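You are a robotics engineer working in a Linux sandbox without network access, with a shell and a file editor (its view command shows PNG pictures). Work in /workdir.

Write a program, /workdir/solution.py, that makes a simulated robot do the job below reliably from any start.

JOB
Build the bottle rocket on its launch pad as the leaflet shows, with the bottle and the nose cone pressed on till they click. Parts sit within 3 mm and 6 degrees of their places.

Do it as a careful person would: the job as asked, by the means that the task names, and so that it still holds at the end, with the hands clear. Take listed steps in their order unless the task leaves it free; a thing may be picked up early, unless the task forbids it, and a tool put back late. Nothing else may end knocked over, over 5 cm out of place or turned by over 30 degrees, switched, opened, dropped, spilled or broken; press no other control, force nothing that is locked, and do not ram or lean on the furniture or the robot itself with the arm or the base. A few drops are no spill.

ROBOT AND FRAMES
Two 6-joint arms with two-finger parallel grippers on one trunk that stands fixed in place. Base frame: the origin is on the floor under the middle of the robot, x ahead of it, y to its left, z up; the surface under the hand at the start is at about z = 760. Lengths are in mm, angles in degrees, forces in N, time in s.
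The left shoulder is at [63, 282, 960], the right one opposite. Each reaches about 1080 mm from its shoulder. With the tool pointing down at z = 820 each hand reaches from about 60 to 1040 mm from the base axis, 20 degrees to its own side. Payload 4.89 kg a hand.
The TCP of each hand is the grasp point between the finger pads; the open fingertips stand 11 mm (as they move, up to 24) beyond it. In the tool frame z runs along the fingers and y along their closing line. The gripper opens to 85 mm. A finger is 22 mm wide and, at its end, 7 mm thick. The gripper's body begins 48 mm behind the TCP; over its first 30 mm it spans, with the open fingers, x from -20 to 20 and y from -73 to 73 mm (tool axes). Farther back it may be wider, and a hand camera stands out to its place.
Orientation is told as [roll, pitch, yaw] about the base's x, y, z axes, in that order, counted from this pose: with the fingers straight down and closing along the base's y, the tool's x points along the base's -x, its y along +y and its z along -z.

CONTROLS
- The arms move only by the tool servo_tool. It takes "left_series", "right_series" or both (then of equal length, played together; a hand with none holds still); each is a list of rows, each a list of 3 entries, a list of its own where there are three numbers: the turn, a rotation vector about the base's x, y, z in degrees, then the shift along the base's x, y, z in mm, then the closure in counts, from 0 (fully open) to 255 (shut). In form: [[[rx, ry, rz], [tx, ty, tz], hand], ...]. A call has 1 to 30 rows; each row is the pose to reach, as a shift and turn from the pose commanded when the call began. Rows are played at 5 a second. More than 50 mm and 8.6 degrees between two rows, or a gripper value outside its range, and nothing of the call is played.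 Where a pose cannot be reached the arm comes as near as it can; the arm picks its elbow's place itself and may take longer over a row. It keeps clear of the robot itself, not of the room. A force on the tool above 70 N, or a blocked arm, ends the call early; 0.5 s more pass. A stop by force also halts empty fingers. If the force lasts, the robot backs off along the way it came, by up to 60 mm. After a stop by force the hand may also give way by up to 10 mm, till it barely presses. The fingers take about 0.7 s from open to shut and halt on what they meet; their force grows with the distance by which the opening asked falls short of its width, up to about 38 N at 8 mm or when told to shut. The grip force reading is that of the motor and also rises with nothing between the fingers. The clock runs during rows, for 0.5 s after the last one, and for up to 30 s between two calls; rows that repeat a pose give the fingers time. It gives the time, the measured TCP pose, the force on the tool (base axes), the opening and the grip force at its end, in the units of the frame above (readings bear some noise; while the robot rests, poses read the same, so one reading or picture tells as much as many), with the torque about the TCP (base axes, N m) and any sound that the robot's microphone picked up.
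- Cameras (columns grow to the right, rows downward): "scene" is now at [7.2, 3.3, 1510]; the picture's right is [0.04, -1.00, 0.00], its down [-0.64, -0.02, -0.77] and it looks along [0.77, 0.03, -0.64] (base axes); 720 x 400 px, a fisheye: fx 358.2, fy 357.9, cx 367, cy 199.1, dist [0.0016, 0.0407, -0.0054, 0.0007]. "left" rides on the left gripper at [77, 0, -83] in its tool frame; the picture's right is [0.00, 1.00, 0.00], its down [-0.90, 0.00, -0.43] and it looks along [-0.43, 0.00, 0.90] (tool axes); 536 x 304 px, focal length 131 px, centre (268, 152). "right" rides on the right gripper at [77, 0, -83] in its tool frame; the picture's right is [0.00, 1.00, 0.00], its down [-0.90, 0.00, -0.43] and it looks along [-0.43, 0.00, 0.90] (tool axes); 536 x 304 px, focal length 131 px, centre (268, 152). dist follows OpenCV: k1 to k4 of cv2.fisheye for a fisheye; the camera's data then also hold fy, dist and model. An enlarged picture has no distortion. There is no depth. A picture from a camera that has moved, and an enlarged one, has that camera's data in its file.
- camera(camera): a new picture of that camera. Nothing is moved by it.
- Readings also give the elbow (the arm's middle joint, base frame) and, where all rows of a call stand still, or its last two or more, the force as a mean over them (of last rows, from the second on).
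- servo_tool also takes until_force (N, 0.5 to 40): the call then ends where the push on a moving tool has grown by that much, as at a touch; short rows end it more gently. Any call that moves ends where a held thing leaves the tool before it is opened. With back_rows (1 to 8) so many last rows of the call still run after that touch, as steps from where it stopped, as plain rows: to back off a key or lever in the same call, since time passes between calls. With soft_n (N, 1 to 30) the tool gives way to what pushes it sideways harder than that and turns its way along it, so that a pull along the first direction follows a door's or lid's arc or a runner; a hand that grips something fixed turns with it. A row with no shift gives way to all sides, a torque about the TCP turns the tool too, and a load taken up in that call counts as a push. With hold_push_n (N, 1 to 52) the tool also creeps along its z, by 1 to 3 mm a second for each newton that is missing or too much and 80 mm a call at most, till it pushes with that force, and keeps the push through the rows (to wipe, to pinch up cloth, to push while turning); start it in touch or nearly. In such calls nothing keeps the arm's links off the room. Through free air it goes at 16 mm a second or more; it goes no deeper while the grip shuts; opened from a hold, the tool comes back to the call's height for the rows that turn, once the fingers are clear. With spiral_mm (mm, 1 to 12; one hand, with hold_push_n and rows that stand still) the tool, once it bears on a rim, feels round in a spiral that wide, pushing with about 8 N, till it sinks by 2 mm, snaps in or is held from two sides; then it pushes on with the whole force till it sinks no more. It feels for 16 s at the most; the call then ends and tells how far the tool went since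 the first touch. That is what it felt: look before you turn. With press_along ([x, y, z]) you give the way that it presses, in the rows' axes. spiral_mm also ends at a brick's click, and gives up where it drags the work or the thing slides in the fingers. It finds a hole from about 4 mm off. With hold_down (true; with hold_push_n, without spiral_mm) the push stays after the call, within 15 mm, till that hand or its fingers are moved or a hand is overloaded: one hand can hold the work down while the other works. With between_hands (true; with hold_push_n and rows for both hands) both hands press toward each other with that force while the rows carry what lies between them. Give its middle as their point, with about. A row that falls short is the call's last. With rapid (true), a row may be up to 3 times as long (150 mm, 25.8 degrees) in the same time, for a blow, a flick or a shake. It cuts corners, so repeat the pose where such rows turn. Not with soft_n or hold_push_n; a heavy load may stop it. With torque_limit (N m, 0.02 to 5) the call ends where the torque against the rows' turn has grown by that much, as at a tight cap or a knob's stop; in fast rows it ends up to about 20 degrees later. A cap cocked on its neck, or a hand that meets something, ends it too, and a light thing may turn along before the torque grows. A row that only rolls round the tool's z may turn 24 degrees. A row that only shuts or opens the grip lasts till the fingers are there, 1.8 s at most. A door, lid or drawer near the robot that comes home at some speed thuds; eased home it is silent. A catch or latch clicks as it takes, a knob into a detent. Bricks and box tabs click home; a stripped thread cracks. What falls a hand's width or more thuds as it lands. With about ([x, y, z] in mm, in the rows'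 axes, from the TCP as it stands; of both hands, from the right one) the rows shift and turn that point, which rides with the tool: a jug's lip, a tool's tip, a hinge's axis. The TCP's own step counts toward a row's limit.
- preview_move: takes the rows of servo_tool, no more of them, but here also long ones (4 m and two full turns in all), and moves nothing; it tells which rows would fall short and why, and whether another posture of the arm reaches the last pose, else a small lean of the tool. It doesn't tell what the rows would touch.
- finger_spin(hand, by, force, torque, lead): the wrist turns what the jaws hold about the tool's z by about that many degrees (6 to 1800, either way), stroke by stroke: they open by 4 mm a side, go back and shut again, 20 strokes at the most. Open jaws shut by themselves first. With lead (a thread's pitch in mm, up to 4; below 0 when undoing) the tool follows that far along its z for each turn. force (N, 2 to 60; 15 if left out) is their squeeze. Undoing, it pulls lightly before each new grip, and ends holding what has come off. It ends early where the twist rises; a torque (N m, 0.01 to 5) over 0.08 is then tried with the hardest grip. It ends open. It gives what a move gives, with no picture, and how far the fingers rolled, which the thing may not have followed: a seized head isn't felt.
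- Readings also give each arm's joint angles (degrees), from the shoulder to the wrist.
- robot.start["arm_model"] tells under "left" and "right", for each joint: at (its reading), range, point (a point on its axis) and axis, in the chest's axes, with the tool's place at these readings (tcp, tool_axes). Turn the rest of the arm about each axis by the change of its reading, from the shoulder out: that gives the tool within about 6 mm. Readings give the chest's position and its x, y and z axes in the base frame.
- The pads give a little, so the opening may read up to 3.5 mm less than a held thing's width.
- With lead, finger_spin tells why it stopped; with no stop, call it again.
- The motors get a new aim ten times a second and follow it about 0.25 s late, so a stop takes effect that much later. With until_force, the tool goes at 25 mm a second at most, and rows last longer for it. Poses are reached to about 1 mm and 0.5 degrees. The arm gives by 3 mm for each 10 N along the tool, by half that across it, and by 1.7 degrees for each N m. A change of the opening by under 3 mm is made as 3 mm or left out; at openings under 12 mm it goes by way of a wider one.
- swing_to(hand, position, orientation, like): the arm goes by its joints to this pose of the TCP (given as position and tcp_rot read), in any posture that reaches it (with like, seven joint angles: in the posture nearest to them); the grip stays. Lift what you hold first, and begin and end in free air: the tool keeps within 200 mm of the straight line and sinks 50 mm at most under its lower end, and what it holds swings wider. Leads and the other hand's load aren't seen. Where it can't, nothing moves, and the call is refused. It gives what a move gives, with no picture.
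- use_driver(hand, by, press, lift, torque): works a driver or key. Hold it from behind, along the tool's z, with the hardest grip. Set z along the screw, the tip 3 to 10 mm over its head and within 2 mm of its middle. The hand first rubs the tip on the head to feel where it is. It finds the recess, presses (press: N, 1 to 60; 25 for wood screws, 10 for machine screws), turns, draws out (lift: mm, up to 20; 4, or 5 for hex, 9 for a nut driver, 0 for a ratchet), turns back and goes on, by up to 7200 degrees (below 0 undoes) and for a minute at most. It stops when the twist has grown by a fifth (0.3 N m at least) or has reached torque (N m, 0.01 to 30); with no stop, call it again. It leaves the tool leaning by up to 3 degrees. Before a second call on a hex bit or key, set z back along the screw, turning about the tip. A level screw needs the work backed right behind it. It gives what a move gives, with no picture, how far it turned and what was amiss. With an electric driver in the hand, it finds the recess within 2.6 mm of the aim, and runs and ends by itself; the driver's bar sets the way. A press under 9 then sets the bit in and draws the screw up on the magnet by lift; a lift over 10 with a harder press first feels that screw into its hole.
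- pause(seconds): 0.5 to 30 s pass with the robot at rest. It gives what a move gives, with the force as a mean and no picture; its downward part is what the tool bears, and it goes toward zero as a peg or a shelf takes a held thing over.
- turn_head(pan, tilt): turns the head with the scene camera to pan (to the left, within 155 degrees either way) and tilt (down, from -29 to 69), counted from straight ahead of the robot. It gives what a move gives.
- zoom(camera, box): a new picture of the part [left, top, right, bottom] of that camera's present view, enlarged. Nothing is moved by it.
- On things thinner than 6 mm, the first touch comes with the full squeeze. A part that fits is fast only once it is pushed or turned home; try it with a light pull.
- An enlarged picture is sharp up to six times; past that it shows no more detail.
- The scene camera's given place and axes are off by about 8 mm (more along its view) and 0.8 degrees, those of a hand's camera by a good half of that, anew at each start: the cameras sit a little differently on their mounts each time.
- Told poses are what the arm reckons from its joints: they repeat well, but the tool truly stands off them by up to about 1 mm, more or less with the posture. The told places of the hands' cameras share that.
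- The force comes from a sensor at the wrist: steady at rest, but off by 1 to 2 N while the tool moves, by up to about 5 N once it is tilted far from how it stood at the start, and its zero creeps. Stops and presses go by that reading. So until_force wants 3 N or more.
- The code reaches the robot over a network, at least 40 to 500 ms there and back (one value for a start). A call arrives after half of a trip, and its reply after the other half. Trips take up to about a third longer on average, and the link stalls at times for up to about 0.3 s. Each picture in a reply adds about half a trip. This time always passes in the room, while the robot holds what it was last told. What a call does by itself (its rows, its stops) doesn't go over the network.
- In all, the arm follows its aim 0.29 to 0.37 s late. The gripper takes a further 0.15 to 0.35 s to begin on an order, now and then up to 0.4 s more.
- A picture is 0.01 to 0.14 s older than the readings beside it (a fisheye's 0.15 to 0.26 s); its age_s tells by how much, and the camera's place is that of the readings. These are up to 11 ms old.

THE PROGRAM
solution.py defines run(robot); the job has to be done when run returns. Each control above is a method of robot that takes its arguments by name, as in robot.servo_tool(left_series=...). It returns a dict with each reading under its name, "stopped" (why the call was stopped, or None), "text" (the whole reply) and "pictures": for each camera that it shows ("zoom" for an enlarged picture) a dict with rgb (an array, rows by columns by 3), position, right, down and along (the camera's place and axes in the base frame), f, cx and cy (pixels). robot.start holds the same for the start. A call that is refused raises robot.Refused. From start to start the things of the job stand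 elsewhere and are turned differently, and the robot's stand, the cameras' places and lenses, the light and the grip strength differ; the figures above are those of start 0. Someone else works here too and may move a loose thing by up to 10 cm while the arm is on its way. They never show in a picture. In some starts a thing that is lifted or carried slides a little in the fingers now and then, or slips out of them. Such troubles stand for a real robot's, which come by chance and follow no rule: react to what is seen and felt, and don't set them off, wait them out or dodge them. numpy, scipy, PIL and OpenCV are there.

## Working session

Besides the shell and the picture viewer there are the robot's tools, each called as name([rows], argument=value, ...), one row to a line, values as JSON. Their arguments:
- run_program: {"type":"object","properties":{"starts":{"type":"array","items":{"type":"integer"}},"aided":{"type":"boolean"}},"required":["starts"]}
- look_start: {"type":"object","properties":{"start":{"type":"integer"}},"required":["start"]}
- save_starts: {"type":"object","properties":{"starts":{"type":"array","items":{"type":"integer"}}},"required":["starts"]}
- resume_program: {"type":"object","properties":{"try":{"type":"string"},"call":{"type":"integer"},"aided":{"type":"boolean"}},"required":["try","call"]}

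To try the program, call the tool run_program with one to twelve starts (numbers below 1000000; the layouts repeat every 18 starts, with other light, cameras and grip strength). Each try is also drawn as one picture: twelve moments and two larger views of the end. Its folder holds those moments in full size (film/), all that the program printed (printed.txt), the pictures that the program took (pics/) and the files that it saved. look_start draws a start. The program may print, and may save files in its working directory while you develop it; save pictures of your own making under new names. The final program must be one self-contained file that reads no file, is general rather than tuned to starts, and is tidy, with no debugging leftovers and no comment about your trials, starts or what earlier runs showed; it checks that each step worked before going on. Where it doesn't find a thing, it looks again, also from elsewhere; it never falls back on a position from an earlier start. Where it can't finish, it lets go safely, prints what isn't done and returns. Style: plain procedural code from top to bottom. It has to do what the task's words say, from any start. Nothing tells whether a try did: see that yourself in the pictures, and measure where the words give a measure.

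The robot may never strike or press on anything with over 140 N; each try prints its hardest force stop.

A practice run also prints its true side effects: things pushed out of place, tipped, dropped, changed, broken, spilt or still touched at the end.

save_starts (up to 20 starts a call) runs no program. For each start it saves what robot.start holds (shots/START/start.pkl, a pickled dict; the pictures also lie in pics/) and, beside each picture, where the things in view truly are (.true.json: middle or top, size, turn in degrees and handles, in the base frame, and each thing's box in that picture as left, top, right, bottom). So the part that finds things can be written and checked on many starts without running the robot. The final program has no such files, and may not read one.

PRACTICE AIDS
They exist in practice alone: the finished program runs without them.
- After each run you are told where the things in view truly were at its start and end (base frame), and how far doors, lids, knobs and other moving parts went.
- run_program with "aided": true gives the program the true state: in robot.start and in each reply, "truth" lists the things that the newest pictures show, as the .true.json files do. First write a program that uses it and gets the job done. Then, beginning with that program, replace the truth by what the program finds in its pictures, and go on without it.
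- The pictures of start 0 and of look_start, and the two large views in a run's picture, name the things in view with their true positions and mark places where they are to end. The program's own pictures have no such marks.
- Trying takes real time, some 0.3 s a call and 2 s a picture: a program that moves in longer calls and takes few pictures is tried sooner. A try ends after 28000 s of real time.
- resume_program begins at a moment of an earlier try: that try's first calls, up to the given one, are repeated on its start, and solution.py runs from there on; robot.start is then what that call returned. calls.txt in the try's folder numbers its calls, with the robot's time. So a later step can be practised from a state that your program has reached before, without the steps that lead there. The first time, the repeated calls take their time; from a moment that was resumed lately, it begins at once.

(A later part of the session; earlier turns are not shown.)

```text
                                                                                                                                                                                                                                                                                                                                                                                                                                                                                                                                                                                                                                                                                                                                                                                                                                                                                                                                                                                                                                                                                                                                                                                                                                                                                                                                                                                                                                                                         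                                                                                                                                                                                                                                                                                                                                                                                                                                                                                                                                                                                                                                                                                                                                                                                                                                                                                                                                                                                                                                                                    END ['pad'] 213 [ok1#30] [ok1#55] [ok1#80] [FAIL1#213]

start 17: the program ran to its end; ended at 763 s after 402 calls; force stops 0; side effects: none; picture: runs/047_start17/film.png
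truly, at the start (base frame, mm): launch pad middle [854.0, 35.0, 802.0], turned -107.0 degrees; fin collar middle [818.0, 284.0, 791.0], turned -164.0 degrees; rocket fin middle [898.0, 324.0, 800.0], turned 4.0 degrees; rocket fin middle [901.0, 284.0, 800.0], turned 4.0 degrees; rocket fin middle [903.0, 244.0, 800.0], turned 4.0 degrees; rocket fin middle [906.0, 204.0, 800.0], turned 4.0 degrees; rocket bottle middle [857.0, -222.0, 795.0], turned 81.0 degrees; nose cone middle [820.0, -122.0, 805.0], turned -86.0 degrees; glue gun switch middle [865.0, -366.0, 846.0], turned to -12.0 degrees (shut -12.0, open 12.0); short bottle sleeve middle [825.0, 455.0, 804.0], turned -90.0 degrees; hot glue stick middle [865.0, -436.0, 865.0], turned 0.0 degrees; rocket first parts board middle [860.0, 262.0, 770.0], turned -86.0 degrees; hot glue gun middle [865.0, -396.0, 815.0], turned 90.0 degrees; glue gun trigger middle [865.0, -405.0, 804.0], slid to -0.0 (shut 0.0, open 10.0); rocket second parts board middle [855.0, -158.0, 772.0], turned -86.0 degrees; tall bottle sleeve middle [825.0, 585.0, 817.0], turned -90.0 degrees
truly, at the end (base frame, mm): launch pad middle [854.0, 35.0, 802.0], turned -107.0 degrees; fin collar middle [929.0, 88.0, 782.0], turned -123.0 degrees; rocket fin middle [898.0, 324.0, 800.0], turned 4.0 degrees; rocket fin middle [901.0, 284.0, 800.0], turned 4.0 degrees; rocket fin middle [903.0, 244.0, 800.0], turned 4.0 degrees; rocket fin middle [906.0, 204.0, 800.0], turned 4.0 degrees; rocket bottle middle [857.0, -222.0, 795.0], turned 81.0 degrees; nose cone middle [820.0, -122.0, 805.0], turned -86.0 degrees; glue gun switch middle [865.0, -366.0, 846.0], turned to -12.0 degrees (shut -12.0, open 12.0); short bottle sleeve middle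 [825.0, 455.0, 804.0], turned -90.0 degrees; hot glue stick middle [865.0, -436.0, 865.0], turned 0.0 degrees; hot glue gun middle [865.0, -396.0, 815.0], turned 90.0 degrees; glue gun trigger middle [865.0, -405.0, 804.0], slid to -0.0 (shut 0.0, open 10.0); rocket first parts board middle [860.0, 262.0, 770.0], turned -86.0 degrees; tall bottle sleeve middle [825.0, 585.0, 817.0], turned -90.0 degrees; rocket second parts board middle [855.0, -158.0, 772.0], turned -86.0 degrees
truly, parts that move: glue gun switch turns from -12 (shut) to 12 (open) degrees: -12 at the start, -12 to -12 on the way, -12 at the end; glue gun trigger slides from 0 (shut) to 10 (open) mm: -0 at the start, -0 to -0 on the way, -0 at the end
                                                                                                                                                                                                                                                                                                                                                                                                                                                                                                                                                                                                                                                                                                                                                                                                                                                                                                                                                                                                                                                                                                                                                                                                                                                                                                                                                                                                                                                                                                                                                                                                                                                                                                                                 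                                                                                                                                                                                                                                                                                                                                                                                                                                                                                                                                                                                                                                                                                                                                     END ['pad'] 402 [ok1#29] take!#80 [ok4#129] col35#157 [ok3#211] [ok4#319] take!#340 take!#358 take!#373 take!#391 [FAIL5#402]
```

```bash
cd /workdir && ls && wc -l src/* && cat mk.sh x.sh q.sh && cat x8.py
```

```text
__pycache__
_e.py
ba.py
body.py
dev.py
e.sh
ed.py
joint.pkl
lg.py
lib0.py
meas.py
mk.sh
mont.py
mz.py
o.png
o1.png
o2.png
p.sh
pics
q.sh
ref.pkl
rp.py
runs
shots
show_truth.py
solution.py
solution_v3_12of12.py
solution_v4.py
solution_v5.py
solution_v6.py
solution_v7.py
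src
src_v1
src_v2
src_v3
src_v4
src_v5
src_v5b
src_v6
src_v7
start0
surveys.pkl
t1.py
t10.py
t11.py
t12.py
t13.py
t14.py
t15.py
t16.py
t17.py
t18.py
t19.py
t2.py
t20.py
t21.py
t22.py
t23.py
t24.py
t25.py
t26.py
t27.py
t28.py
t29.py
t3.py
t30.py
t31.py
t32.py
t33.py
t4.py
t5.py
t6.py
t7.py
t8.py
t9.py
tail.py
v.py
wb1.txt
x.sh
x1.py
x2.py
x3.py
x4.py
x5.py
x6.py
x7.py
x8.py
xb.pkl
   73 src/a_head.py
   90 src/b_models.py
  167 src/c_vision.py
  369 src/d_find.py
  179 src/e_arms.py
  216 src/f_look.py
  173 src/g_plan.py
  142 src/h_handle.py
  213 src/i_build.py
 1622 total
#!/bin/bash
cd /workdir
cat src/*.py > solution.py
if [ "$1" = final ]; then sed -i '/# DEV$/d' solution.py; fi
if [ "$1" != final ]; then echo "_TRACE=['take','set_in','search','get_bearings','calibrate','line_up','slide_on','seat','watch_place','put_down','find_pad','press_down','drag_out']" >> solution.py; cat tail.py >> solution.py; fi
python -m py_compile solution.py && wc -l solution.py
#!/bin/bash
# x.sh file "settings": experiment run() appended
cd /workdir; cat src/*.py $1 > solution.py; echo "$2" >> solution.py; echo "_TRACE=['take','put_down','search','seat','drag_out']" >> solution.py; cat tail.py >> solution.py; python -m py_compile solution.py
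#!/bin/bash
./p.sh $@ | grep -v -e '^SEARCH' -e '^ END' | sed -e 's/stopped in row \([0-9]*\) ([a-z]* hand): /@\1 /' -e 's/; the commanded.*one//' -e 's/ t[0-9]*\.[0-9] / /' -e 's/PLAN_PUTTING_RIGHT/PPR/' -e 's/array//g' | cut -c1-170


# the part of step TEST is released at random spots of the mat, TRIALS times, and fetched again
def run(robot):
    READINGS.update(robot.start)
    rng = np.random.default_rng(int(robot.start['pictures']['left']['rgb'].sum()) + SEED)
    get_bearings(robot)
    step = TEST
    hand, kind, name = STEPS[step][0], kind_of(step), part_of(step)
    if 'fin' in step: carry_out(robot, 'collar')
    for s in {'bottle': ['collar'], 'cone': ['collar', 'bottle']}.get(step, []): FAKE[s] = place_of(s) if s == 'collar' else FAKE['collar'] @ STEPS[s][2]
    for trial in range(TRIALS + 1):
        n = 0
        while n < 10 and not still_holds(hand):
            n += 1
            if not fetch(robot, step): break
        _EV.append(f"[{'ok' if still_holds(hand) else 'FAIL'}{n}#{_N[0]}]")
        if not still_holds(hand) or trial == TRIALS: break
        if trial == 0:
            origin = middle_of(name, tool_pose(hand) @ HELD[hand][1]); first = tool_pose(hand) @ HELD[hand][1]
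            if kind == 'fin': HIDE.append(LOOSE[name][0])
        for _ in range(40):
            p = origin + (BUILT['pad'][:3, 3] - origin) * rng.uniform(-0.1, 0.8) + (0, rng.uniform(-30, 30), 0)
            p[0] = rng.uniform(SCENE['leaflet'][0] - BACK[1], SCENE['leaflet'][0] - BACK[0]); p[2] = TABLE + rng.uniform(*HIGH)
            att = turn((*rng.normal(size=2), 0), TILT) @ turn(Z, rng.uniform(-60, 60)) @ shift(-first[:3, 3]) @ first
            pose = shift(p - middle_of(name, att)) @ att
            best = best_of((merit(hand, [pose @ turn(Z, a) @ inv(HELD[hand][1])], hand_balls(hand), obstacles(hand)), a) for a in TURNS[kind])
            if best and best[0] > 20: break
        if best: travel(robot, hand, pose @ turn(Z, best[1]) @ inv(HELD[hand][1]))
        if still_holds(hand):
            set_opening(robot, hand, opening_of(hand) + 12)
            LAST_SEEN[name] = tool_pose(hand)[:3, 3]; del HELD[hand]
        call(robot, 'pause', seconds=1.5)
        print('DROPPED', trial, p)
FAKE = {}; HIDE = []
def place_of(step):
    _, base, place = STEPS[step]
    return (shift(BUILT["pad"][:3, 3]) if base == "pad" else FAKE.get(base, BUILT.get(base))) @ place
_plan_step = plan_step
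def plan_step(hand, step):
    name = part_of(step); keep = LOOSE.get(name, [])
    if HIDE:
        LOOSE[name] = [p for p in keep if norm((p - HIDE[0])[:3, 3]) > 4]; LOOSE['other fin'] = HIDE[:1]
    r = _plan_step(hand, step); LOOSE[name] = keep; LOOSE.pop('other fin', None)
    return r
_ppr = plan_putting_right
def plan_putting_right(hand, name, pose):
    return None if HIDE and norm((pose - HIDE[0])[:3, 3]) < 4 else _ppr(hand, name, pose)
```

```bash
cd /workdir && cat src/a_head* src/b_models* src/c_vision*
```

```text
"""Build the bottle rocket: collar, two red fins, two yellow fins, bottle, nose cone.

Lengths are in mm, angles in degrees. A pose is a 4 x 4 matrix. Parts are found by
fitting the outlines of their models to the pictures of the hand cameras.
"""
import itertools

import cv2
import numpy as np
from scipy.spatial.distance import cdist
from scipy.spatial.transform import Rotation

X, Y, Z = np.eye(3)


# ---------------------------------------------------------------- poses

def shift(x, y=0.0, z=0.0):
    pose = np.eye(4)
    pose[:3, 3] = x if np.ndim(x) else (x, y, z)
    return pose


def turn(axis, angle=1.0):
    pose = np.eye(4)
    pose[:3, :3] = Rotation.from_rotvec(np.asarray(axis, float) * angle, degrees=True).as_matrix()
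    return pose


def inv(pose):
    return np.linalg.inv(pose)


def apply(pose, points):
    return np.asarray(points, float) @ pose[:3, :3].T + pose[:3, 3]


def rotvec(pose):
    return Rotation.from_matrix(pose[:3, :3]).as_rotvec(degrees=True)


def norm(v):
    return np.linalg.norm(v, axis=-1)


def heading(v):
    return np.degrees(np.arctan2(v[1], v[0]))


def angle_between(a, b):
    return np.degrees(np.arctan2(norm(np.cross(a, b)), np.dot(a, b)))


def swing(a, b):
    """The least turn that takes the direction a to b."""
    axis = np.cross(a, b)
    return turn(axis / max(norm(axis), 1e-9), angle_between(a, b))


def raised(pose, height):
    return shift(0, 0, height) @ pose


def best_of(options):
    """The option with the highest merit, which is its first entry; None if none is possible."""
    return max((option for option in options if option[0] > -np.inf), key=lambda option: option[0], default=None)


def pointing(yaw=0.0, lean=0.0):
    """Tool turned by yaw, its fingers leaning from straight down toward that heading."""
    return turn(Z, yaw) @ turn(Y, 180.0 - lean)


# ---------------------------------------------------------------- the parts and the gripper

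def box(xs, ys, zs):
    return np.array(list(itertools.product(xs, ys, zs)), float)


def lathe(*profile):
    """A round convex body from pairs of radius and height."""
    a = np.linspace(0, 2 * np.pi, 48, endpoint=False)
    return np.vstack([np.c_[r * np.cos(a), r * np.sin(a), np.full(len(a), z)] for r, z in profile])


def four_times(pieces):
    return [apply(turn(Z, a), piece) for a in (0, 90, 180, 270) for piece in pieces]


def fingertip(opening):
    """How far the finger pads reach beyond the TCP."""
    return 24.6 - 13.5 * (opening / 85.0) ** 2.5


def finger_pieces(opening):
    half, tip, pieces = opening / 2 + 0.1, fingertip(opening), []
    corner = [(6.2 + 4.75 * np.cos(a), 4.75 - 4.75 * np.sin(a)) for a in np.linspace(0, np.pi / 2, 5)]
    back = ((3, 6.4), (12, 6.4), (13.55, 11.7), (13.55, 36), (3, 36))
    for side in (1, -1):
        pieces.append(np.array([(e * x, side * (half + y), tip - z) for x, z in corner + [(10.95, 36)]
                                for y in (0, 6.6) for e in (1, -1)]))
        pieces.append(np.array([(x, side * (half + y), tip - z) for y, z in back for x in (6.9, -6.9)]))
    return pieces


TABLE, BOARD = 760.0, 769.0
MOUNT = shift(77, 0, -83) @ turn(Y, -25.5) @ turn(Z, 90)

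# Each part's frame has its origin at the foot of the part as it stands in the rocket, z up.
DECK = 28.9
PAD = [lathe((62, 0), (62, DECK - 2.7), (59.3, DECK)), lathe((10, DECK), (10, 83), (8, 85))]
PEG_TOP = [lathe((8.1, 85))]
SLOT = [box((19, 29.33), (s * 5.43, s * 7.88), (43.45,)) for s in (1, -1)] \
    + [box((26.95, 29.33), (s * 3.06, s * 7.88), (43.45,)) for s in (1, -1)] \
    + [box((19, 21), (-7.88, 7.88), (43.45,))]
COLLAR_TOP = [lathe((20.6, 45))] + four_times(SLOT)
BORE = [lathe((13.9, 42.6))]
COLLAR_FOOT = [lathe((20.6, 0))] + four_times([box((19, 29.33), (-7.88, 7.88), (0,))])
PEG_HOLE = [lathe((10.7, 0))]
END_FOR_END = shift(0, 0, 45) @ turn(X, 180)
COLLAR = [lathe((20.6, 0), (20.6, 45))] + four_times([box((19, 29.33), (-7.88, 7.88), (0, 43.45))])
# A fin's origin is under the middle of its spine; x points to its tip.
FIN = [box((-2.4, 2.4), (-4.8, 4.8), (0, 40.4)),
       np.array([(x, y, z) for x, z in ((1.4, 3), (1.9, 40.4), (16, 62), (49.9, 20.1), (49.9, 0))
                 for y in (-2.4, 2.4)])]
CONE = [lathe((28.55, 0), (28.55, 20), (28.1, 30), (26.3, 40), (23.3, 50), (19.5, 58), (15.3, 64),
              (11.1, 68), (7.3, 70.5), (0, 72))]
LABEL_RADIUS, LABEL_ENDS = 26.4, (60.0, 125.0)
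LABEL = [lathe(*[(LABEL_RADIUS, z) for z in LABEL_ENDS])]
BOTTLE = [lathe((14, 0), (14, 25)), lathe((14, 25), (LABEL_RADIUS, 52), (LABEL_RADIUS, 147))]
SHAPES = {"pad": PAD, "collar": COLLAR, "fin": FIN, "bottle": BOTTLE, "cone": CONE}
# The ways, in a part's frame, that point down when it rests on a level surface.
FOOTINGS = {"collar": [-Z, Z, *lathe((1, 0))[::6]], "fin": [-Z, (0.05, 1, 0), (0.05, -1, 0)],
            "bottle": [], "cone": [-Z]}

# For keeping clear, everything is a set of balls: rows of x, y, z and radius.
BALLS = {
    "pad": np.array([(0, 0, z, 11) for z in (45, 60, 75)] + [(0, 0, 0, 40)]
                    + [(*p, 17) for p in lathe((47, 14))[::3]] + [(*p, 7) for p in lathe((56, 23))]),
    "collar": np.array([(0, 0, 22, 27)] + [(*p, 10) for p in lathe((21, 9), (21, 22), (21, 36))[::12]]),
    "fin": np.array([(x, 0, z, 6) for x, z in ((1, 5), (1, 20), (1, 36), (9, 46), (16, 56), (26, 43),
                                               (36, 30), (45, 18), (45, 5), (23, 5), (18, 28))]),
    "holder": np.array([(x, y, 8, 5) for x in (13, 19, 25, 31, 37) for y in (-3, 3)]),
    "bottle": np.array([(0, 0, 10, 14), (0, 0, 25, 16), (0, 0, 42, 21)]
                       + [(0, 0, z, 27) for z in (62, 77, 92, 107, 122)] + [(*p, 10) for p in lathe((16, 138))[::6]]),
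    "cone": np.array([(0, 0, 10, 30), (0, 0, 26, 29), (0, 0, 40, 26), (0, 0, 54, 18)]),
}


def gripper_balls(opening):
    half, tip = opening / 2, fingertip(opening)
    side = [(x, half + 3, tip - z, 5) for x in (-6.5, 6.5) for z in (5, 14, 24, 34)]
    side += [(0, half + 8, tip - z, 7.5) for z in (13, 23, 33)]
    side += [(0, half + 13, tip - 44, 13), (0, half + 17, tip - 58, 16), (0, half / 2 + 33, -70, 20),
             (0, 20, -70, 21)]
    body = [(0, 0, -105, 42), (0, 0, -150, 45), (0, 0, -195, 48), (79, 0, -92, 27), (55, 0, -115, 18)]
    return np.array(side + [(x, -y, z, r) for x, y, z, r in side] + body)


def balls_at(pose, balls):
    return np.c_[apply(pose, balls[:, :3]), balls[:, 3]]


# ---------------------------------------------------------------- pictures

def project(view, points):
    q = apply(inv(view["camera"]), points)
    return q[..., :2] / np.maximum(q[..., 2:], 1.0) * view["f"] + view["centre"]


def in_picture(view, pixels, margin=0):
    return ((pixels > margin) & (pixels < np.array(view["rgb"].shape[1::-1]) - 1 - margin)).all(-1)


def on_level(view, pixels, height):
    """Where the rays through these pixels reach that height."""
    q = (np.asarray(pixels, float) - view["centre"]) / view["f"]
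    rays = np.concatenate([q, np.ones_like(q[..., :1])], -1) @ view["camera"][:3, :3].T
    eye = view["camera"][:3, 3]
    return eye + rays * (height - eye[2]) / np.minimum(rays[..., 2:], -0.05)


def sample(image, pixels):
    pixels = pixels.astype(np.float32)
    return cv2.remap(image, pixels[..., 0], pixels[..., 1], cv2.INTER_LINEAR,
                     borderMode=cv2.BORDER_REPLICATE)


def tone(view, name):
    """A picture that is high where the named colour is, scaled to the exposure."""
    if name.startswith("not "):
        return -tone(view, name[4:])
    if name not in view:
        rgb = cv2.GaussianBlur(view["rgb"].astype(np.float32), (0, 0), 0.7)
        if name in ("pale", "colourless"):
            rgb *= 255 / rgb[rgb.min(2) >= np.percentile(rgb.min(2), 97)].mean(0)
        r, g, b = cv2.split(rgb)
        high, low = np.maximum(np.maximum(r, g), b), np.minimum(np.minimum(r, g), b)
        level = float(np.percentile(low, 99.5) if name in ("white", "pale", "colourless") else np.percentile(high, 90))
        view[name] = {
            "red": r - g - 1.5 * np.maximum(b - g, 0),
            "yellow": np.minimum(r, 1.6 * g) - b,
            "blue": 2 * (b - np.maximum(r, g)),
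            "pink": np.minimum(r, b) - g,
            "grey": low - high,
            "white": low,
            "pale": 2 * low - high,
            "colourless": 6 * low - 5 * high,
            "bright": high,
        }[name] / max(level, 1.0)
    return view[name]


def hue(view, name):
    """Like tone, but the same in light and shade."""
    return tone(view, name) / (tone(view, "bright") + 0.09)


def hidden_by_fingers(view, points):
    """Which points lie behind the fingers of the camera's own hand."""
    to_tool = inv(view["tool"])
    eye = apply(to_tool, view["camera"][:3, 3])
    rays = apply(to_tool, points) - eye + 1e-9
    hidden = np.zeros(len(rays), bool)
    half, tip = view["opening"] / 2, fingertip(view["opening"])
    for low, high in (((-12, half + 0.5, -90), (12, half + 7, tip + 1)),
                      ((-12, half + 5, -90), (12, half + 14, tip - 7)),
                      ((-20, half + 1, -90), (20, half + 32, tip - 35)),
                      ((-21, 0, -150), (21, 75, -50))):
        for side in (1, -1):
            a, b = ((np.multiply(c, (1, side, 1)) - eye) / rays for c in (low, high))
            enter, leave = np.minimum(a, b).max(1), np.maximum(a, b).min(1)
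            hidden |= (enter < leave) & (enter < 1) & (leave > 0)
    return hidden


def silhouette(view, pieces, pose):
    mask = np.zeros(view["rgb"].shape[:2], np.uint8)
    for piece in pieces:
        hull = cv2.convexHull((project(view, apply(pose, piece)) * 16).astype(np.int32))
        cv2.fillConvexPoly(mask, hull, 1, shift=4)
    return mask


def area_of(view, pieces, pose, margin):
    """The silhouette, grown by that many mm."""
    depth = max(apply(inv(view["camera"]) @ pose, np.vstack(pieces).mean(0))[2], 60)
    size = 2 * int(np.ceil(margin * view["f"] / depth)) + 1
    return cv2.dilate(silhouette(view, pieces, pose), np.ones((size, size)))


def outline(view, pieces, pose):
    """Points of the model on its outline in this view, with the outward normals in the picture."""
    points, normals = [], []
    for piece in pieces:
        pixels = project(view, apply(pose, piece))
        a = cv2.convexHull(pixels.astype(np.float32), returnPoints=False).ravel()
        b = np.roll(a, -1)
        sides = pixels[b] - pixels[a]
        lengths = norm(sides) + 1e-9
        ends = np.cumsum(lengths)
        marks = np.arange(1.0, ends[-1], max(3.0, ends[-1] / 500))
        k = np.searchsorted(ends, marks)
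        part = (1 - (ends[k] - marks) / lengths[k])[:, None]
        points.append(piece[a[k]] * (1 - part) + piece[b[k]] * part)
        normals.append(sides[k, ::-1] * (1, -1) / lengths[k, None])
    points, normals = np.vstack(points), np.vstack(normals)
    pixels = project(view, apply(pose, points))
    keep = in_picture(view, pixels, 3)
    if keep.any():
        keep &= sample(silhouette(view, pieces, pose), (pixels + 2.5 * normals)[None])[0] == 0
    return points[keep], normals[keep]


def find_edges(image, pixels, normals, reach):
    """For each pixel: how far along its normal the picture falls most steeply, and by how much."""
    steps = np.arange(-reach - 3, reach + 3.01, 0.5)
    profile = sample(image, pixels[:, None] + normals[:, None] * steps[:, None])
    fall = profile[:, :-4] - profile[:, 4:]
    steps = steps[2:-2]
    k = (fall * np.exp(-0.5 * (steps / (reach + 1)) ** 2))[:, 4:-4].argmax(1) + 4
    rows, near = np.arange(len(k))[:, None], k[:, None] + np.arange(-4, 5)
    peak = np.maximum(fall[rows, near] - 0.5 * fall[rows, k[:, None]], 0) + 1e-9
    drop = profile[rows, k[:, None] - 3] - profile[rows, k[:, None] + 7]
    return (peak * steps[near]).sum(1) / peak.sum(1), drop[:, 0]


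def fit(layers, pose, spread, reach=4.0, above=-np.inf, fingers_hide=True):
    """Move a model till its outlines lie on the edges in the views.

    Each layer is a view, convex pieces and their colour. spread tells how far the pose may be
    off along and about its own axes; reach is how far edges are sought at first; only the
    outlines above that height count. Returns the pose and the share of them that found an edge.
    """
    start, spread = pose, np.asarray(spread, float)
    for reach in np.maximum(reach * np.array([1, 1, 0.6, 0.35, 0.2, 0.1, 0.1]), 0.5):
        rows, gaps, scales, strong = [], [], [], []
        for view, pieces, colour in layers:
            points, normals = outline(view, pieces, pose)
            seen = apply(pose, points)[:, 2] > above
            if fingers_hide:
                seen &= ~hidden_by_fingers(view, apply(pose, points))
            if "covered" in view and len(points):
                seen &= sample(view["covered"], project(view, apply(pose, points))[None])[0] == 0
            points, normals = points[seen], normals[seen]
            if len(points) < 5:
                continue
            pixels = project(view, apply(pose, points))
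            per_mm = view["f"] / max(np.median(apply(inv(view["camera"]) @ pose, points)[:, 2]), 30)
            width = max(2.0, np.round(reach * per_mm))
            gap, drop = find_edges(tone(view, colour), pixels, normals, width)
            nudges = [shift(a * 0.01) for a in (X, Y, Z)] + [turn(a, 0.01) for a in (X, Y, Z)]
            rows.append(np.stack([((project(view, apply(pose @ n, points)) - pixels) * normals).sum(1)
                                  for n in nudges], 1) / 0.01)
            gaps.append(gap)
            scales.append(np.full(len(gap), max(0.7, width / 3)))
            strong.append(drop > 0.07)
        if not rows:
            return start, 0.0
        rows, gaps, scales, strong = map(np.concatenate, (rows, gaps, scales, strong))
        moved = inv(start) @ pose
        moved, step = np.r_[moved[:3, 3], rotvec(moved)], np.zeros(6)
        for _ in range(6):
            weight = strong / (1 + ((gaps - rows @ step) / scales) ** 2) / (2 * scales) ** 2 * min(1, 60 / len(gaps))
            step = np.linalg.solve((rows.T * weight) @ rows + np.diag(spread ** -2),
                                   (rows.T * weight) @ gaps - moved / spread ** 2)
        pose = pose @ shift(step[:3]) @ turn(step[3:])
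    return pose, float(np.mean(strong & (abs(gaps - rows @ step) < 1.5)))
```

```bash
cd /workdir && cat src/d_find*
```

```text
# ---------------------------------------------------------------- finding things in a picture

SCENE = {}      # "mat": front x, right y, left y; "leaflet": foot x, right y, left y
LOOSE = {}      # name: poses of the parts that are still to be taken
BUILT = {}      # step: pose of the pad and of each part on it
LAST_SEEN = {}  # name: where such a part was last seen or felt
FIXTURES = {}   # balls over the fins' holders and over the boards near a fallen part
STANDING = (5, 5, 0.3, 0.05, 0.05, 8)    # how far an upright part may be off, along and about its axes
PATCH_AREAS = {"collar": (1200, 7000), "fin": (120, 6000), "cone": (1500, 15000), "bottle": (500, 15000)}


def kind_of(name):
    return "fin" if "fin" in name else name


def colour_of(name):
    return {"cone": "red", "bottle": "blue", "collar": "pale", "pad": "grey"}.get(name, name.split()[0])


def middle_of(name, pose):
    return apply(pose, {"pad": (0, 0, 35), "collar": (0, 0, 28), "fin": (18, 0, 28), "bottle": (0, 0, 92),
                        "cone": (0, 0, 34)}[kind_of(name)])


def is_upright(pose):
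    return angle_between(pose[:3, 2], Z) < 6


def known_parts():
    return [(name, pose) for name in LOOSE for pose in LOOSE[name]] + list(BUILT.items())


def layers_of(name, view, pose):
    """The outlines that the part shows in that view: convex pieces and their colour."""
    kind, eye = kind_of(name), apply(inv(pose), view["camera"][:3, 3])
    if kind == "bottle":
        rims = [z for z, way in zip(LABEL_ENDS, (-1, 1)) if (eye[2] - z) * way > 8]
        return [(LABEL, "blue")] + [([lathe((LABEL_RADIUS, z))], "not blue") for z in rims]
    if kind == "pad":
        return [(PAD, "grey"), (PEG_TOP, "white")]
    if kind == "collar" and eye[2] > 45 + 0.4 * norm(eye[:2]):
        return [(COLLAR_TOP, "white"), (COLLAR, "white"), (BORE, "not white")]
    if kind == "collar" and eye[2] < -0.8 * norm(eye[:2]):
        return [(COLLAR_FOOT, "white"), (COLLAR, "white"), (PEG_HOLE, "not white")]
    return [(SHAPES[kind], colour_of(name))]


def measure(views, name, pose, spread, reach=4.0, about=np.eye(4), above=-np.inf, narrowed=1.0):
    """Fit the part from a pose near the true one. Returns its pose and the share of its edges seen.

    The spread counts in the part's frame moved by about; along that frame's y it may be narrowed.
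    """
    layers = [(view, [apply(inv(about), piece) * (1, narrowed, 1) for piece in pieces], colour)
              for view in views for pieces, colour in layers_of(name, view, pose)]
    fitted, share = fit(layers, pose @ about, spread, reach, above)
    fitted = fitted @ inv(about)
    if name in ("pad", "bottle", "cone"):
        fitted = fitted @ turn(Z, -heading((inv(pose) @ fitted)[:3, 0]))
    return fitted, share


def measure_resting(view, name, pose, reach=4.0):
    """Fit a part that stands or lies loose. A holder may hide a fin's foot."""
    if is_upright(pose):
        return measure([view], name, pose, STANDING, reach, above=pose[2, 3] + 13 if "fin" in name else -np.inf)
    spread = (4, 4, 4, 6, 6, 6) if name == "bottle" else (4, 4, 0.7, 1, 1, 6)
    return measure([view], name, pose, spread, reach, inv(pose) @ shift(middle_of(name, pose)))


def behind_leaflet(points):
    """How far the points lie behind the plane of the leaflet, which leans back by 30 degrees."""
    return (np.asarray(points) - (SCENE["leaflet"][0], 0, TABLE)) @ (0.866, 0, -0.5)


def hidden_by_leaflet(view, points):
    """Whether the leaflet stands between the camera and these points, or nearly so."""
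    eye, y, depth = view["camera"][:3, 3], points[..., 1], behind_leaflet(points)
    crossing = y + (eye[1] - y) * depth / np.maximum(depth - behind_leaflet(eye), 1)
    return (depth > -4) & (crossing > SCENE["leaflet"][1] - 10) & (crossing < SCENE["leaflet"][2] + 10)


def in_work_area(view, points):
    """Whether a part seen at these points could be a real one and not a drawing on the leaflet."""
    x, y = points[..., 0], points[..., 1]
    front, right, left = SCENE["mat"]
    bare = 350 * (x < front - 15)
    near = (x > front - 350) & (x < front + 330) & (y > right - 60 - bare) & (y < left + 20 + bare)
    return near & ~hidden_by_leaflet(view, points)


def plan_view(view, height):
    """A 1 mm grid over the work area at that height, its pixels, and where the view covers it."""
    front, right, left = SCENE["mat"]
    xs, ys = np.arange(front - 300, front + 400), np.arange(right - 150, left + 150)
    grid = np.stack(np.broadcast_arrays(xs[:, None], ys, height), -1)
    pixels = project(view, grid)
    return grid, pixels, in_picture(view, pixels)


def ring_mean(image, inner, outer):
    r = np.hypot(*np.mgrid[-outer:outer + 1, -outer:outer + 1])
    kernel = ((r >= inner) & (r <= outer)).astype(np.float32)
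    return cv2.filter2D(image, -1, kernel / kernel.sum())


def peaks(score, grid, least, count=3):
    score, found = score.copy(), []
    while len(found) < count and score.max() > least:
        i, j = np.unravel_index(score.argmax(), score.shape)
        found.append((float(score[i, j]), grid[i, j]))
        score[max(i - 40, 0):i + 40, max(j - 40, 0):j + 40] = 0
    return found


def find_mat(views):
    points = []
    for view in views:
        pink = cv2.erode((hue(view, "pink") > 0.15).astype(np.uint8), np.ones((3, 3)))
        points.append(on_level(view, np.argwhere(pink)[:, ::-1], TABLE))
    points = np.vstack(points)
    points = points[norm(points[:, :2]) < 1400]
    if len(points) < 300:
        return None
    front = np.percentile(points[:, 0], 1)
    return (front, *np.percentile(points[points[:, 0] < front + 200, 1], (0.5, 99.5)))


def find_leaflet(views):
    """The foot of the leaflet: the longest straight edge at which the mat gives way to paper."""
    edge = mat = False
    front, right, left = SCENE["mat"]
    for view in views:
        grid, pixels, covered = plan_view(view, TABLE)
        covered &= (grid[..., 0] > front + 100) & (grid[..., 1] > right) & (grid[..., 1] < left)
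        paper = covered & (sample(hue(view, "grey"), pixels) > -0.3) & (sample(tone(view, "white"), pixels) > 0.45)
        pink = covered & (sample(hue(view, "pink"), pixels) > 0.15)
        edge |= paper[8:] & pink[:-8]
        mat |= pink
    length = np.convolve(edge.sum(1), np.ones(5) / 5, "same")
    if length.max() < 120:
        return None
    row = length.argmax() + 4
    ys, middle = grid[0, mat[row + 8], 1], np.median(grid[0, edge[row - 4], 1])
    return grid[row, 0, 0], max(ys[ys < middle], default=right), min(ys[ys > middle], default=left)


def colour_gains(view):
    """The gains that take out the camera's colour cast, by which the leaflet's paper is a warm white."""
    foot, right, left = SCENE["leaflet"]
    page = apply(shift(foot, 0, TABLE) @ turn(Y, 30), box([0], np.arange(right + 5, left - 5, 4), range(5, 170, 4)))
    colours = sample(view["rgb"], project(view, page)[None])[0]
    paper = np.median(colours[colours.min(1) >= np.percentile(colours.min(1), 60)], 0)
    gains = np.array([1.07, 1, 0.97]) * paper.mean() / np.maximum(paper, 1)
    return np.clip(gains, 0.8, 1.25) if paper.min() < 250 else np.ones(3)


def spot_pad(view):
    grid, pixels, covered = plan_view(view, TABLE + DECK - 2)
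    white = sample(tone(view, "white"), pixels)
    grey = ((sample(hue(view, "grey"), pixels) > -0.22) & (white > 0.25) & (white < 0.82) & covered).astype(np.float32)
    score = (ring_mean(grey, 0, 58) - ring_mean(grey, 66, 78)) * in_work_area(view, grid)
    return [(s, shift(p[0], p[1], TABLE)) for s, p in peaks(score, grid, 0.35)]


def spot_collar(view):
    found = []
    for level in (BOARD, TABLE):
        grid, pixels, covered = plan_view(view, level + 45)
        white = sample(tone(view, "white"), pixels) * covered
        around = np.maximum(ring_mean(white, 0, 11), ring_mean(white, 23, 34))
        score = (ring_mean(white, 16, 19) - around) * in_work_area(view, grid)
        score *= ring_mean(covered.astype(np.float32), 0, 30) > 0.98
        for s, p in peaks(score, grid, 0.12):
            poses = [shift(p[0], p[1], level) @ turn(Z, a) for a in range(-45, 45, 5)]
            lit = [tone(view, "white")[silhouette(view, COLLAR_TOP, q) > 0].mean() for q in poses]
            found.append((s, poses[np.argmax(lit)]))
    return found


def resting_poses(kind):
    """How a part may stand or lie, with its middle over the origin."""
    if kind == "cone":
        return [shift(0, 0, BOARD), shift(0, 0, TABLE)]
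    if kind == "fin":
        return [turn(Z, a) @ shift(-20, 0, BOARD) for a in range(0, 360, 10)]
    lying = shift(0, 0, BOARD + 24) @ turn(Y, 92) @ shift(0, 0, -np.mean(LABEL_ENDS))
    return [shift(0, 0, BOARD)] + [turn(Z, a) @ lying for a in range(0, 180, 10)]


def coloured_area(view, name, pose):
    """The pixels that show the part's colour if it is at that pose."""
    masks = [silhouette(view, pieces, pose) for pieces, _ in layers_of(name, view, pose)]
    return masks[0] & (sum(masks[1:]) == 0)


def colour_mask(view, name):
    colour = colour_of(name)
    if colour == "pale":
        mask = (tone(view, "colourless") > 0.18) & (tone(view, "white") > 0.4)
    else:
        mask = hue(view, colour) > {"red": 0.42, "yellow": 0.55, "blue": 0.4}[colour]
    return (mask & (hue(view, "red") < 0.42) if colour == "yellow" else mask).astype(np.uint8)


def patches_in(view, name, mask):
    """The outlines of those patches of the mask whose size suits the part."""
    least, most = PATCH_AREAS[kind_of(name)]
    found = []
    for contour in cv2.findContours(mask, cv2.RETR_EXTERNAL, cv2.CHAIN_APPROX_NONE)[0]:
        area = cv2.contourArea(contour)
        depth = apply(inv(view["camera"]), on_level(view, contour[:, 0].mean(0), TABLE + 30))[2]
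        if area > 15 and least < area * (depth / view["f"]) ** 2 < most:
            found.append(contour[:, 0])
    return found


def centroid(mask):
    moments = cv2.moments(mask, True)
    return np.array([moments["m10"], moments["m01"]]) / max(moments["m00"], 1)


def spot_coloured(view, name):
    """Match each patch of the part's colour with the part's silhouettes."""
    kind, mask, found = kind_of(name), colour_mask(view, name), []
    for contour in patches_in(view, name, mask):
        patch = cv2.drawContours(np.zeros_like(mask), [contour], 0, 1, -1)
        middle = centroid(patch)
        matches = []
        for rest in resting_poses(kind):
            centre = middle_of(name, rest)
            seen_at = on_level(view, middle, centre[2])
            if in_work_area(view, seen_at):
                pose = shift(seen_at - centre) @ rest
                pose = shift(seen_at - on_level(view, centroid(coloured_area(view, name, pose)), centre[2])) @ pose
                model = coloured_area(view, name, pose)
                matches.append((np.count_nonzero(model & patch) / np.count_nonzero(model | patch), pose))
        found += [m for m in sorted(matches, key=lambda m: -m[0])[:3] if m[0] > 0.45]
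    return found


def spot(view, name):
    """Rough poses at which the part may be, the likeliest first."""
    found = spot_pad(view) if name == "pad" else spot_collar(view) if name == "collar" else spot_coloured(view, name)
    return [pose for _, pose in sorted(found, key=lambda f: -f[0])]


def stars_point_up(view, pose):
    """From -1 to 1: whether the stars on the label point along z, as they do toward the bottle's base."""
    eye = apply(inv(pose), view["camera"][:3, 3])
    arcs, zs = np.meshgrid(np.arange(-30, 30, 0.4), np.arange(LABEL_ENDS[0] + 1, LABEL_ENDS[1] - 1, 0.4))
    a = np.arctan2(eye[1], eye[0]) + arcs / LABEL_RADIUS
    skin = np.stack([LABEL_RADIUS * np.cos(a), LABEL_RADIUS * np.sin(a), zs], -1)
    blue = sample(hue(view, "blue"), project(view, apply(pose, skin)))
    count, labels, stats, _ = cv2.connectedComponentsWithStats((blue < 0.5 * np.median(blue)).astype(np.uint8))
    rim = set(np.r_[labels[0], labels[-1], labels[:, 0], labels[:, -1]])
    votes = []
    for k in set(range(1, count)) - rim:
        if 150 < stats[k, cv2.CC_STAT_AREA] < 900:
            star = (zs + 1j * arcs)[labels == k]
            star -= star.mean()
            votes.append((star ** 5).sum().real / (abs(star) ** 5).sum())
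    return float(np.mean(votes)) if len(votes) >= 2 else 0.0


def recognise(view, name):
    """Exact poses of the parts of that name in a close view, the best fitting first."""
    found = []
    for pose in spot(view, name)[:9]:
        pose, share = measure_resting(view, name, pose, 6)
        pose, share = measure_resting(view, name, pose, 2)
        if name == "bottle" and not is_upright(pose):
            up = stars_point_up(view, pose)
            pose = pose if up > 0 else pose @ shift(0, 0, sum(LABEL_ENDS)) @ turn(X, 180)
            share *= abs(up) > 0.15
        if in_picture(view, project(view, middle_of(name, pose)), 30):
            found.append((share, pose))
    best = []
    for share, pose in sorted(found, key=lambda f: -f[0]):
        if share > 0.5 and all(norm(middle_of(name, pose) - middle_of(name, q)) > 25 for q in best):
            best.append(pose)
    return best


def stray_patches(view, name):
    """Patches of the part's colour that neither a known part nor the leaflet accounts for."""
    mask = colour_mask(view, name)
    if name == "collar":
        mask &= ~hidden_by_leaflet(view, on_level(view, np.indices(mask.shape[::-1]).T, TABLE))
    for other, pose in known_parts():
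        if colour_of(other) == colour_of(name):
            mask &= 1 - area_of(view, SHAPES[kind_of(other)], pose, 2.5)
        elif (other, name) == ("pad", "collar"):
            deck, peg = (area_of(view, [piece], pose, 2.5) for piece in PAD)
            mask &= 1 - (peg | deck & (tone(view, "white") < 0.75))
    return [patch for patch in patches_in(view, name, mask)
            if in_work_area(view, on_level(view, patch.mean(0), TABLE + 10))]


def match_hulls(views, patches, name):
    """Rough poses, turned any way, at which the part's hull is most like its patch in each view."""
    sights = [(view["camera"][:3, 3], on_level(view, patch.mean(0), TABLE)) for view, patch in zip(views, patches)]
    across = [np.eye(3) - np.outer(b - a, b - a) / norm(b - a) ** 2 for a, b in sights]
    centre = np.linalg.solve(sum(across), sum(m @ a for m, (a, _) in zip(across, sights)))
    middle = middle_of(name, np.eye(4))
    corners = np.vstack(SHAPES[kind_of(name)])[::5 if name == "cone" else 1] - middle
    turns = Rotation.random(5000, 0).as_matrix()
    points = centre + corners @ turns.transpose(0, 2, 1)
    ways = lathe((1, 0))[::2, :2]
    gaps = np.hstack([(patch @ ways.T).max(0) - (project(view, points) @ ways.T).max(1)
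                      for view, patch in zip(views, patches)])
    rows = np.vstack([ways @ (project(view, centre + np.eye(3)) - project(view, centre)).T for view in views])
    offsets = gaps @ np.linalg.pinv(rows).T
    poses = []
    for k in np.argsort(abs(gaps - offsets @ rows.T).mean(1))[:24]:
        poses.append(shift(centre + offsets[k] - turns[k] @ middle))
        poses[-1][:3, :3] = turns[k]
    return poses


def lowest_point(name, pose):
    return apply(pose, np.vstack(SHAPES[kind_of(name)]))[:, 2].min()


def resting_near(name, pose):
    """Poses near this one at which the part rests on the table, a board or the pad's deck."""
    about = shift(middle_of(name, pose))
    for face in FOOTINGS[kind_of(name)]:
        normal = pose[:3, :3] @ face
        if angle_between(normal, -Z) < 12:
            pose = about @ swing(normal, -Z) @ inv(about) @ pose
    lowest = lowest_point(name, pose)
    return [raised(pose, level - lowest) for level in (TABLE, BOARD, TABLE + DECK) if abs(level - lowest) < 10]


def measure_freely(views, name, pose):
    """Fit a part that may lie any way. Returns the fit's merit, in which upright counts as likelier, and the pose."""
    for reach in (6, 2):
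        pose, share = measure(views, name, pose, (5, 5, 5, 15, 15, 15), reach, shift(middle_of(name, np.eye(4))))
    if share < 0.5 or lowest_point(name, pose) < TABLE - 10:
        return -np.inf, pose
    return share + 0.1 * pose[2, 2] * (name == "collar"), pose


def recognise_fallen(views, guesses, name):
    """The exact pose of a part that may lie any way, from two close views; or None."""
    best = best_of(measure_freely(views, name, pose) for pose in guesses)
    if best is None:
        return None
    if name == "collar":
        best = best_of([best, measure_freely(views, name, best[1] @ END_FOR_END)])
    options = []
    for bonus, pose in [(0, best[1])] + [(0.1, pose) for pose in resting_near(name, best[1])]:
        fits = [measure_resting(view, name, pose) for view in views]
        options.append((bonus + np.mean([share for _, share in fits]), max(fits, key=lambda f: f[1])[0]))
    print("    rest", [round(float(o[0]), 2) for o in options])  # DEV
    return best_of(options)[1]


def boards_around(views, name, pose):
    """Balls over what covers the mat round a fallen part: that is at least as high as a board."""
    front, right, left = SCENE["mat"]
    points = box(range(-70, 71, 5), range(-70, 71, 5), [BOARD]) + middle_of(name, pose) * (1, 1, 0)
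    covered = (points[:, 0] > front + 6) & (points[:, 1] > right + 6) & (points[:, 1] < left - 6)
    for view in views:
        bare = (hue(view, "pink") > 0.12) | area_of(view, SHAPES[kind_of(name)], pose, 3)
        covered &= sample(bare.astype(np.uint8), project(view, points)[None])[0] == 0
    return np.c_[points[covered] - 5 * Z, np.full(covered.sum(), 5.0)]
```

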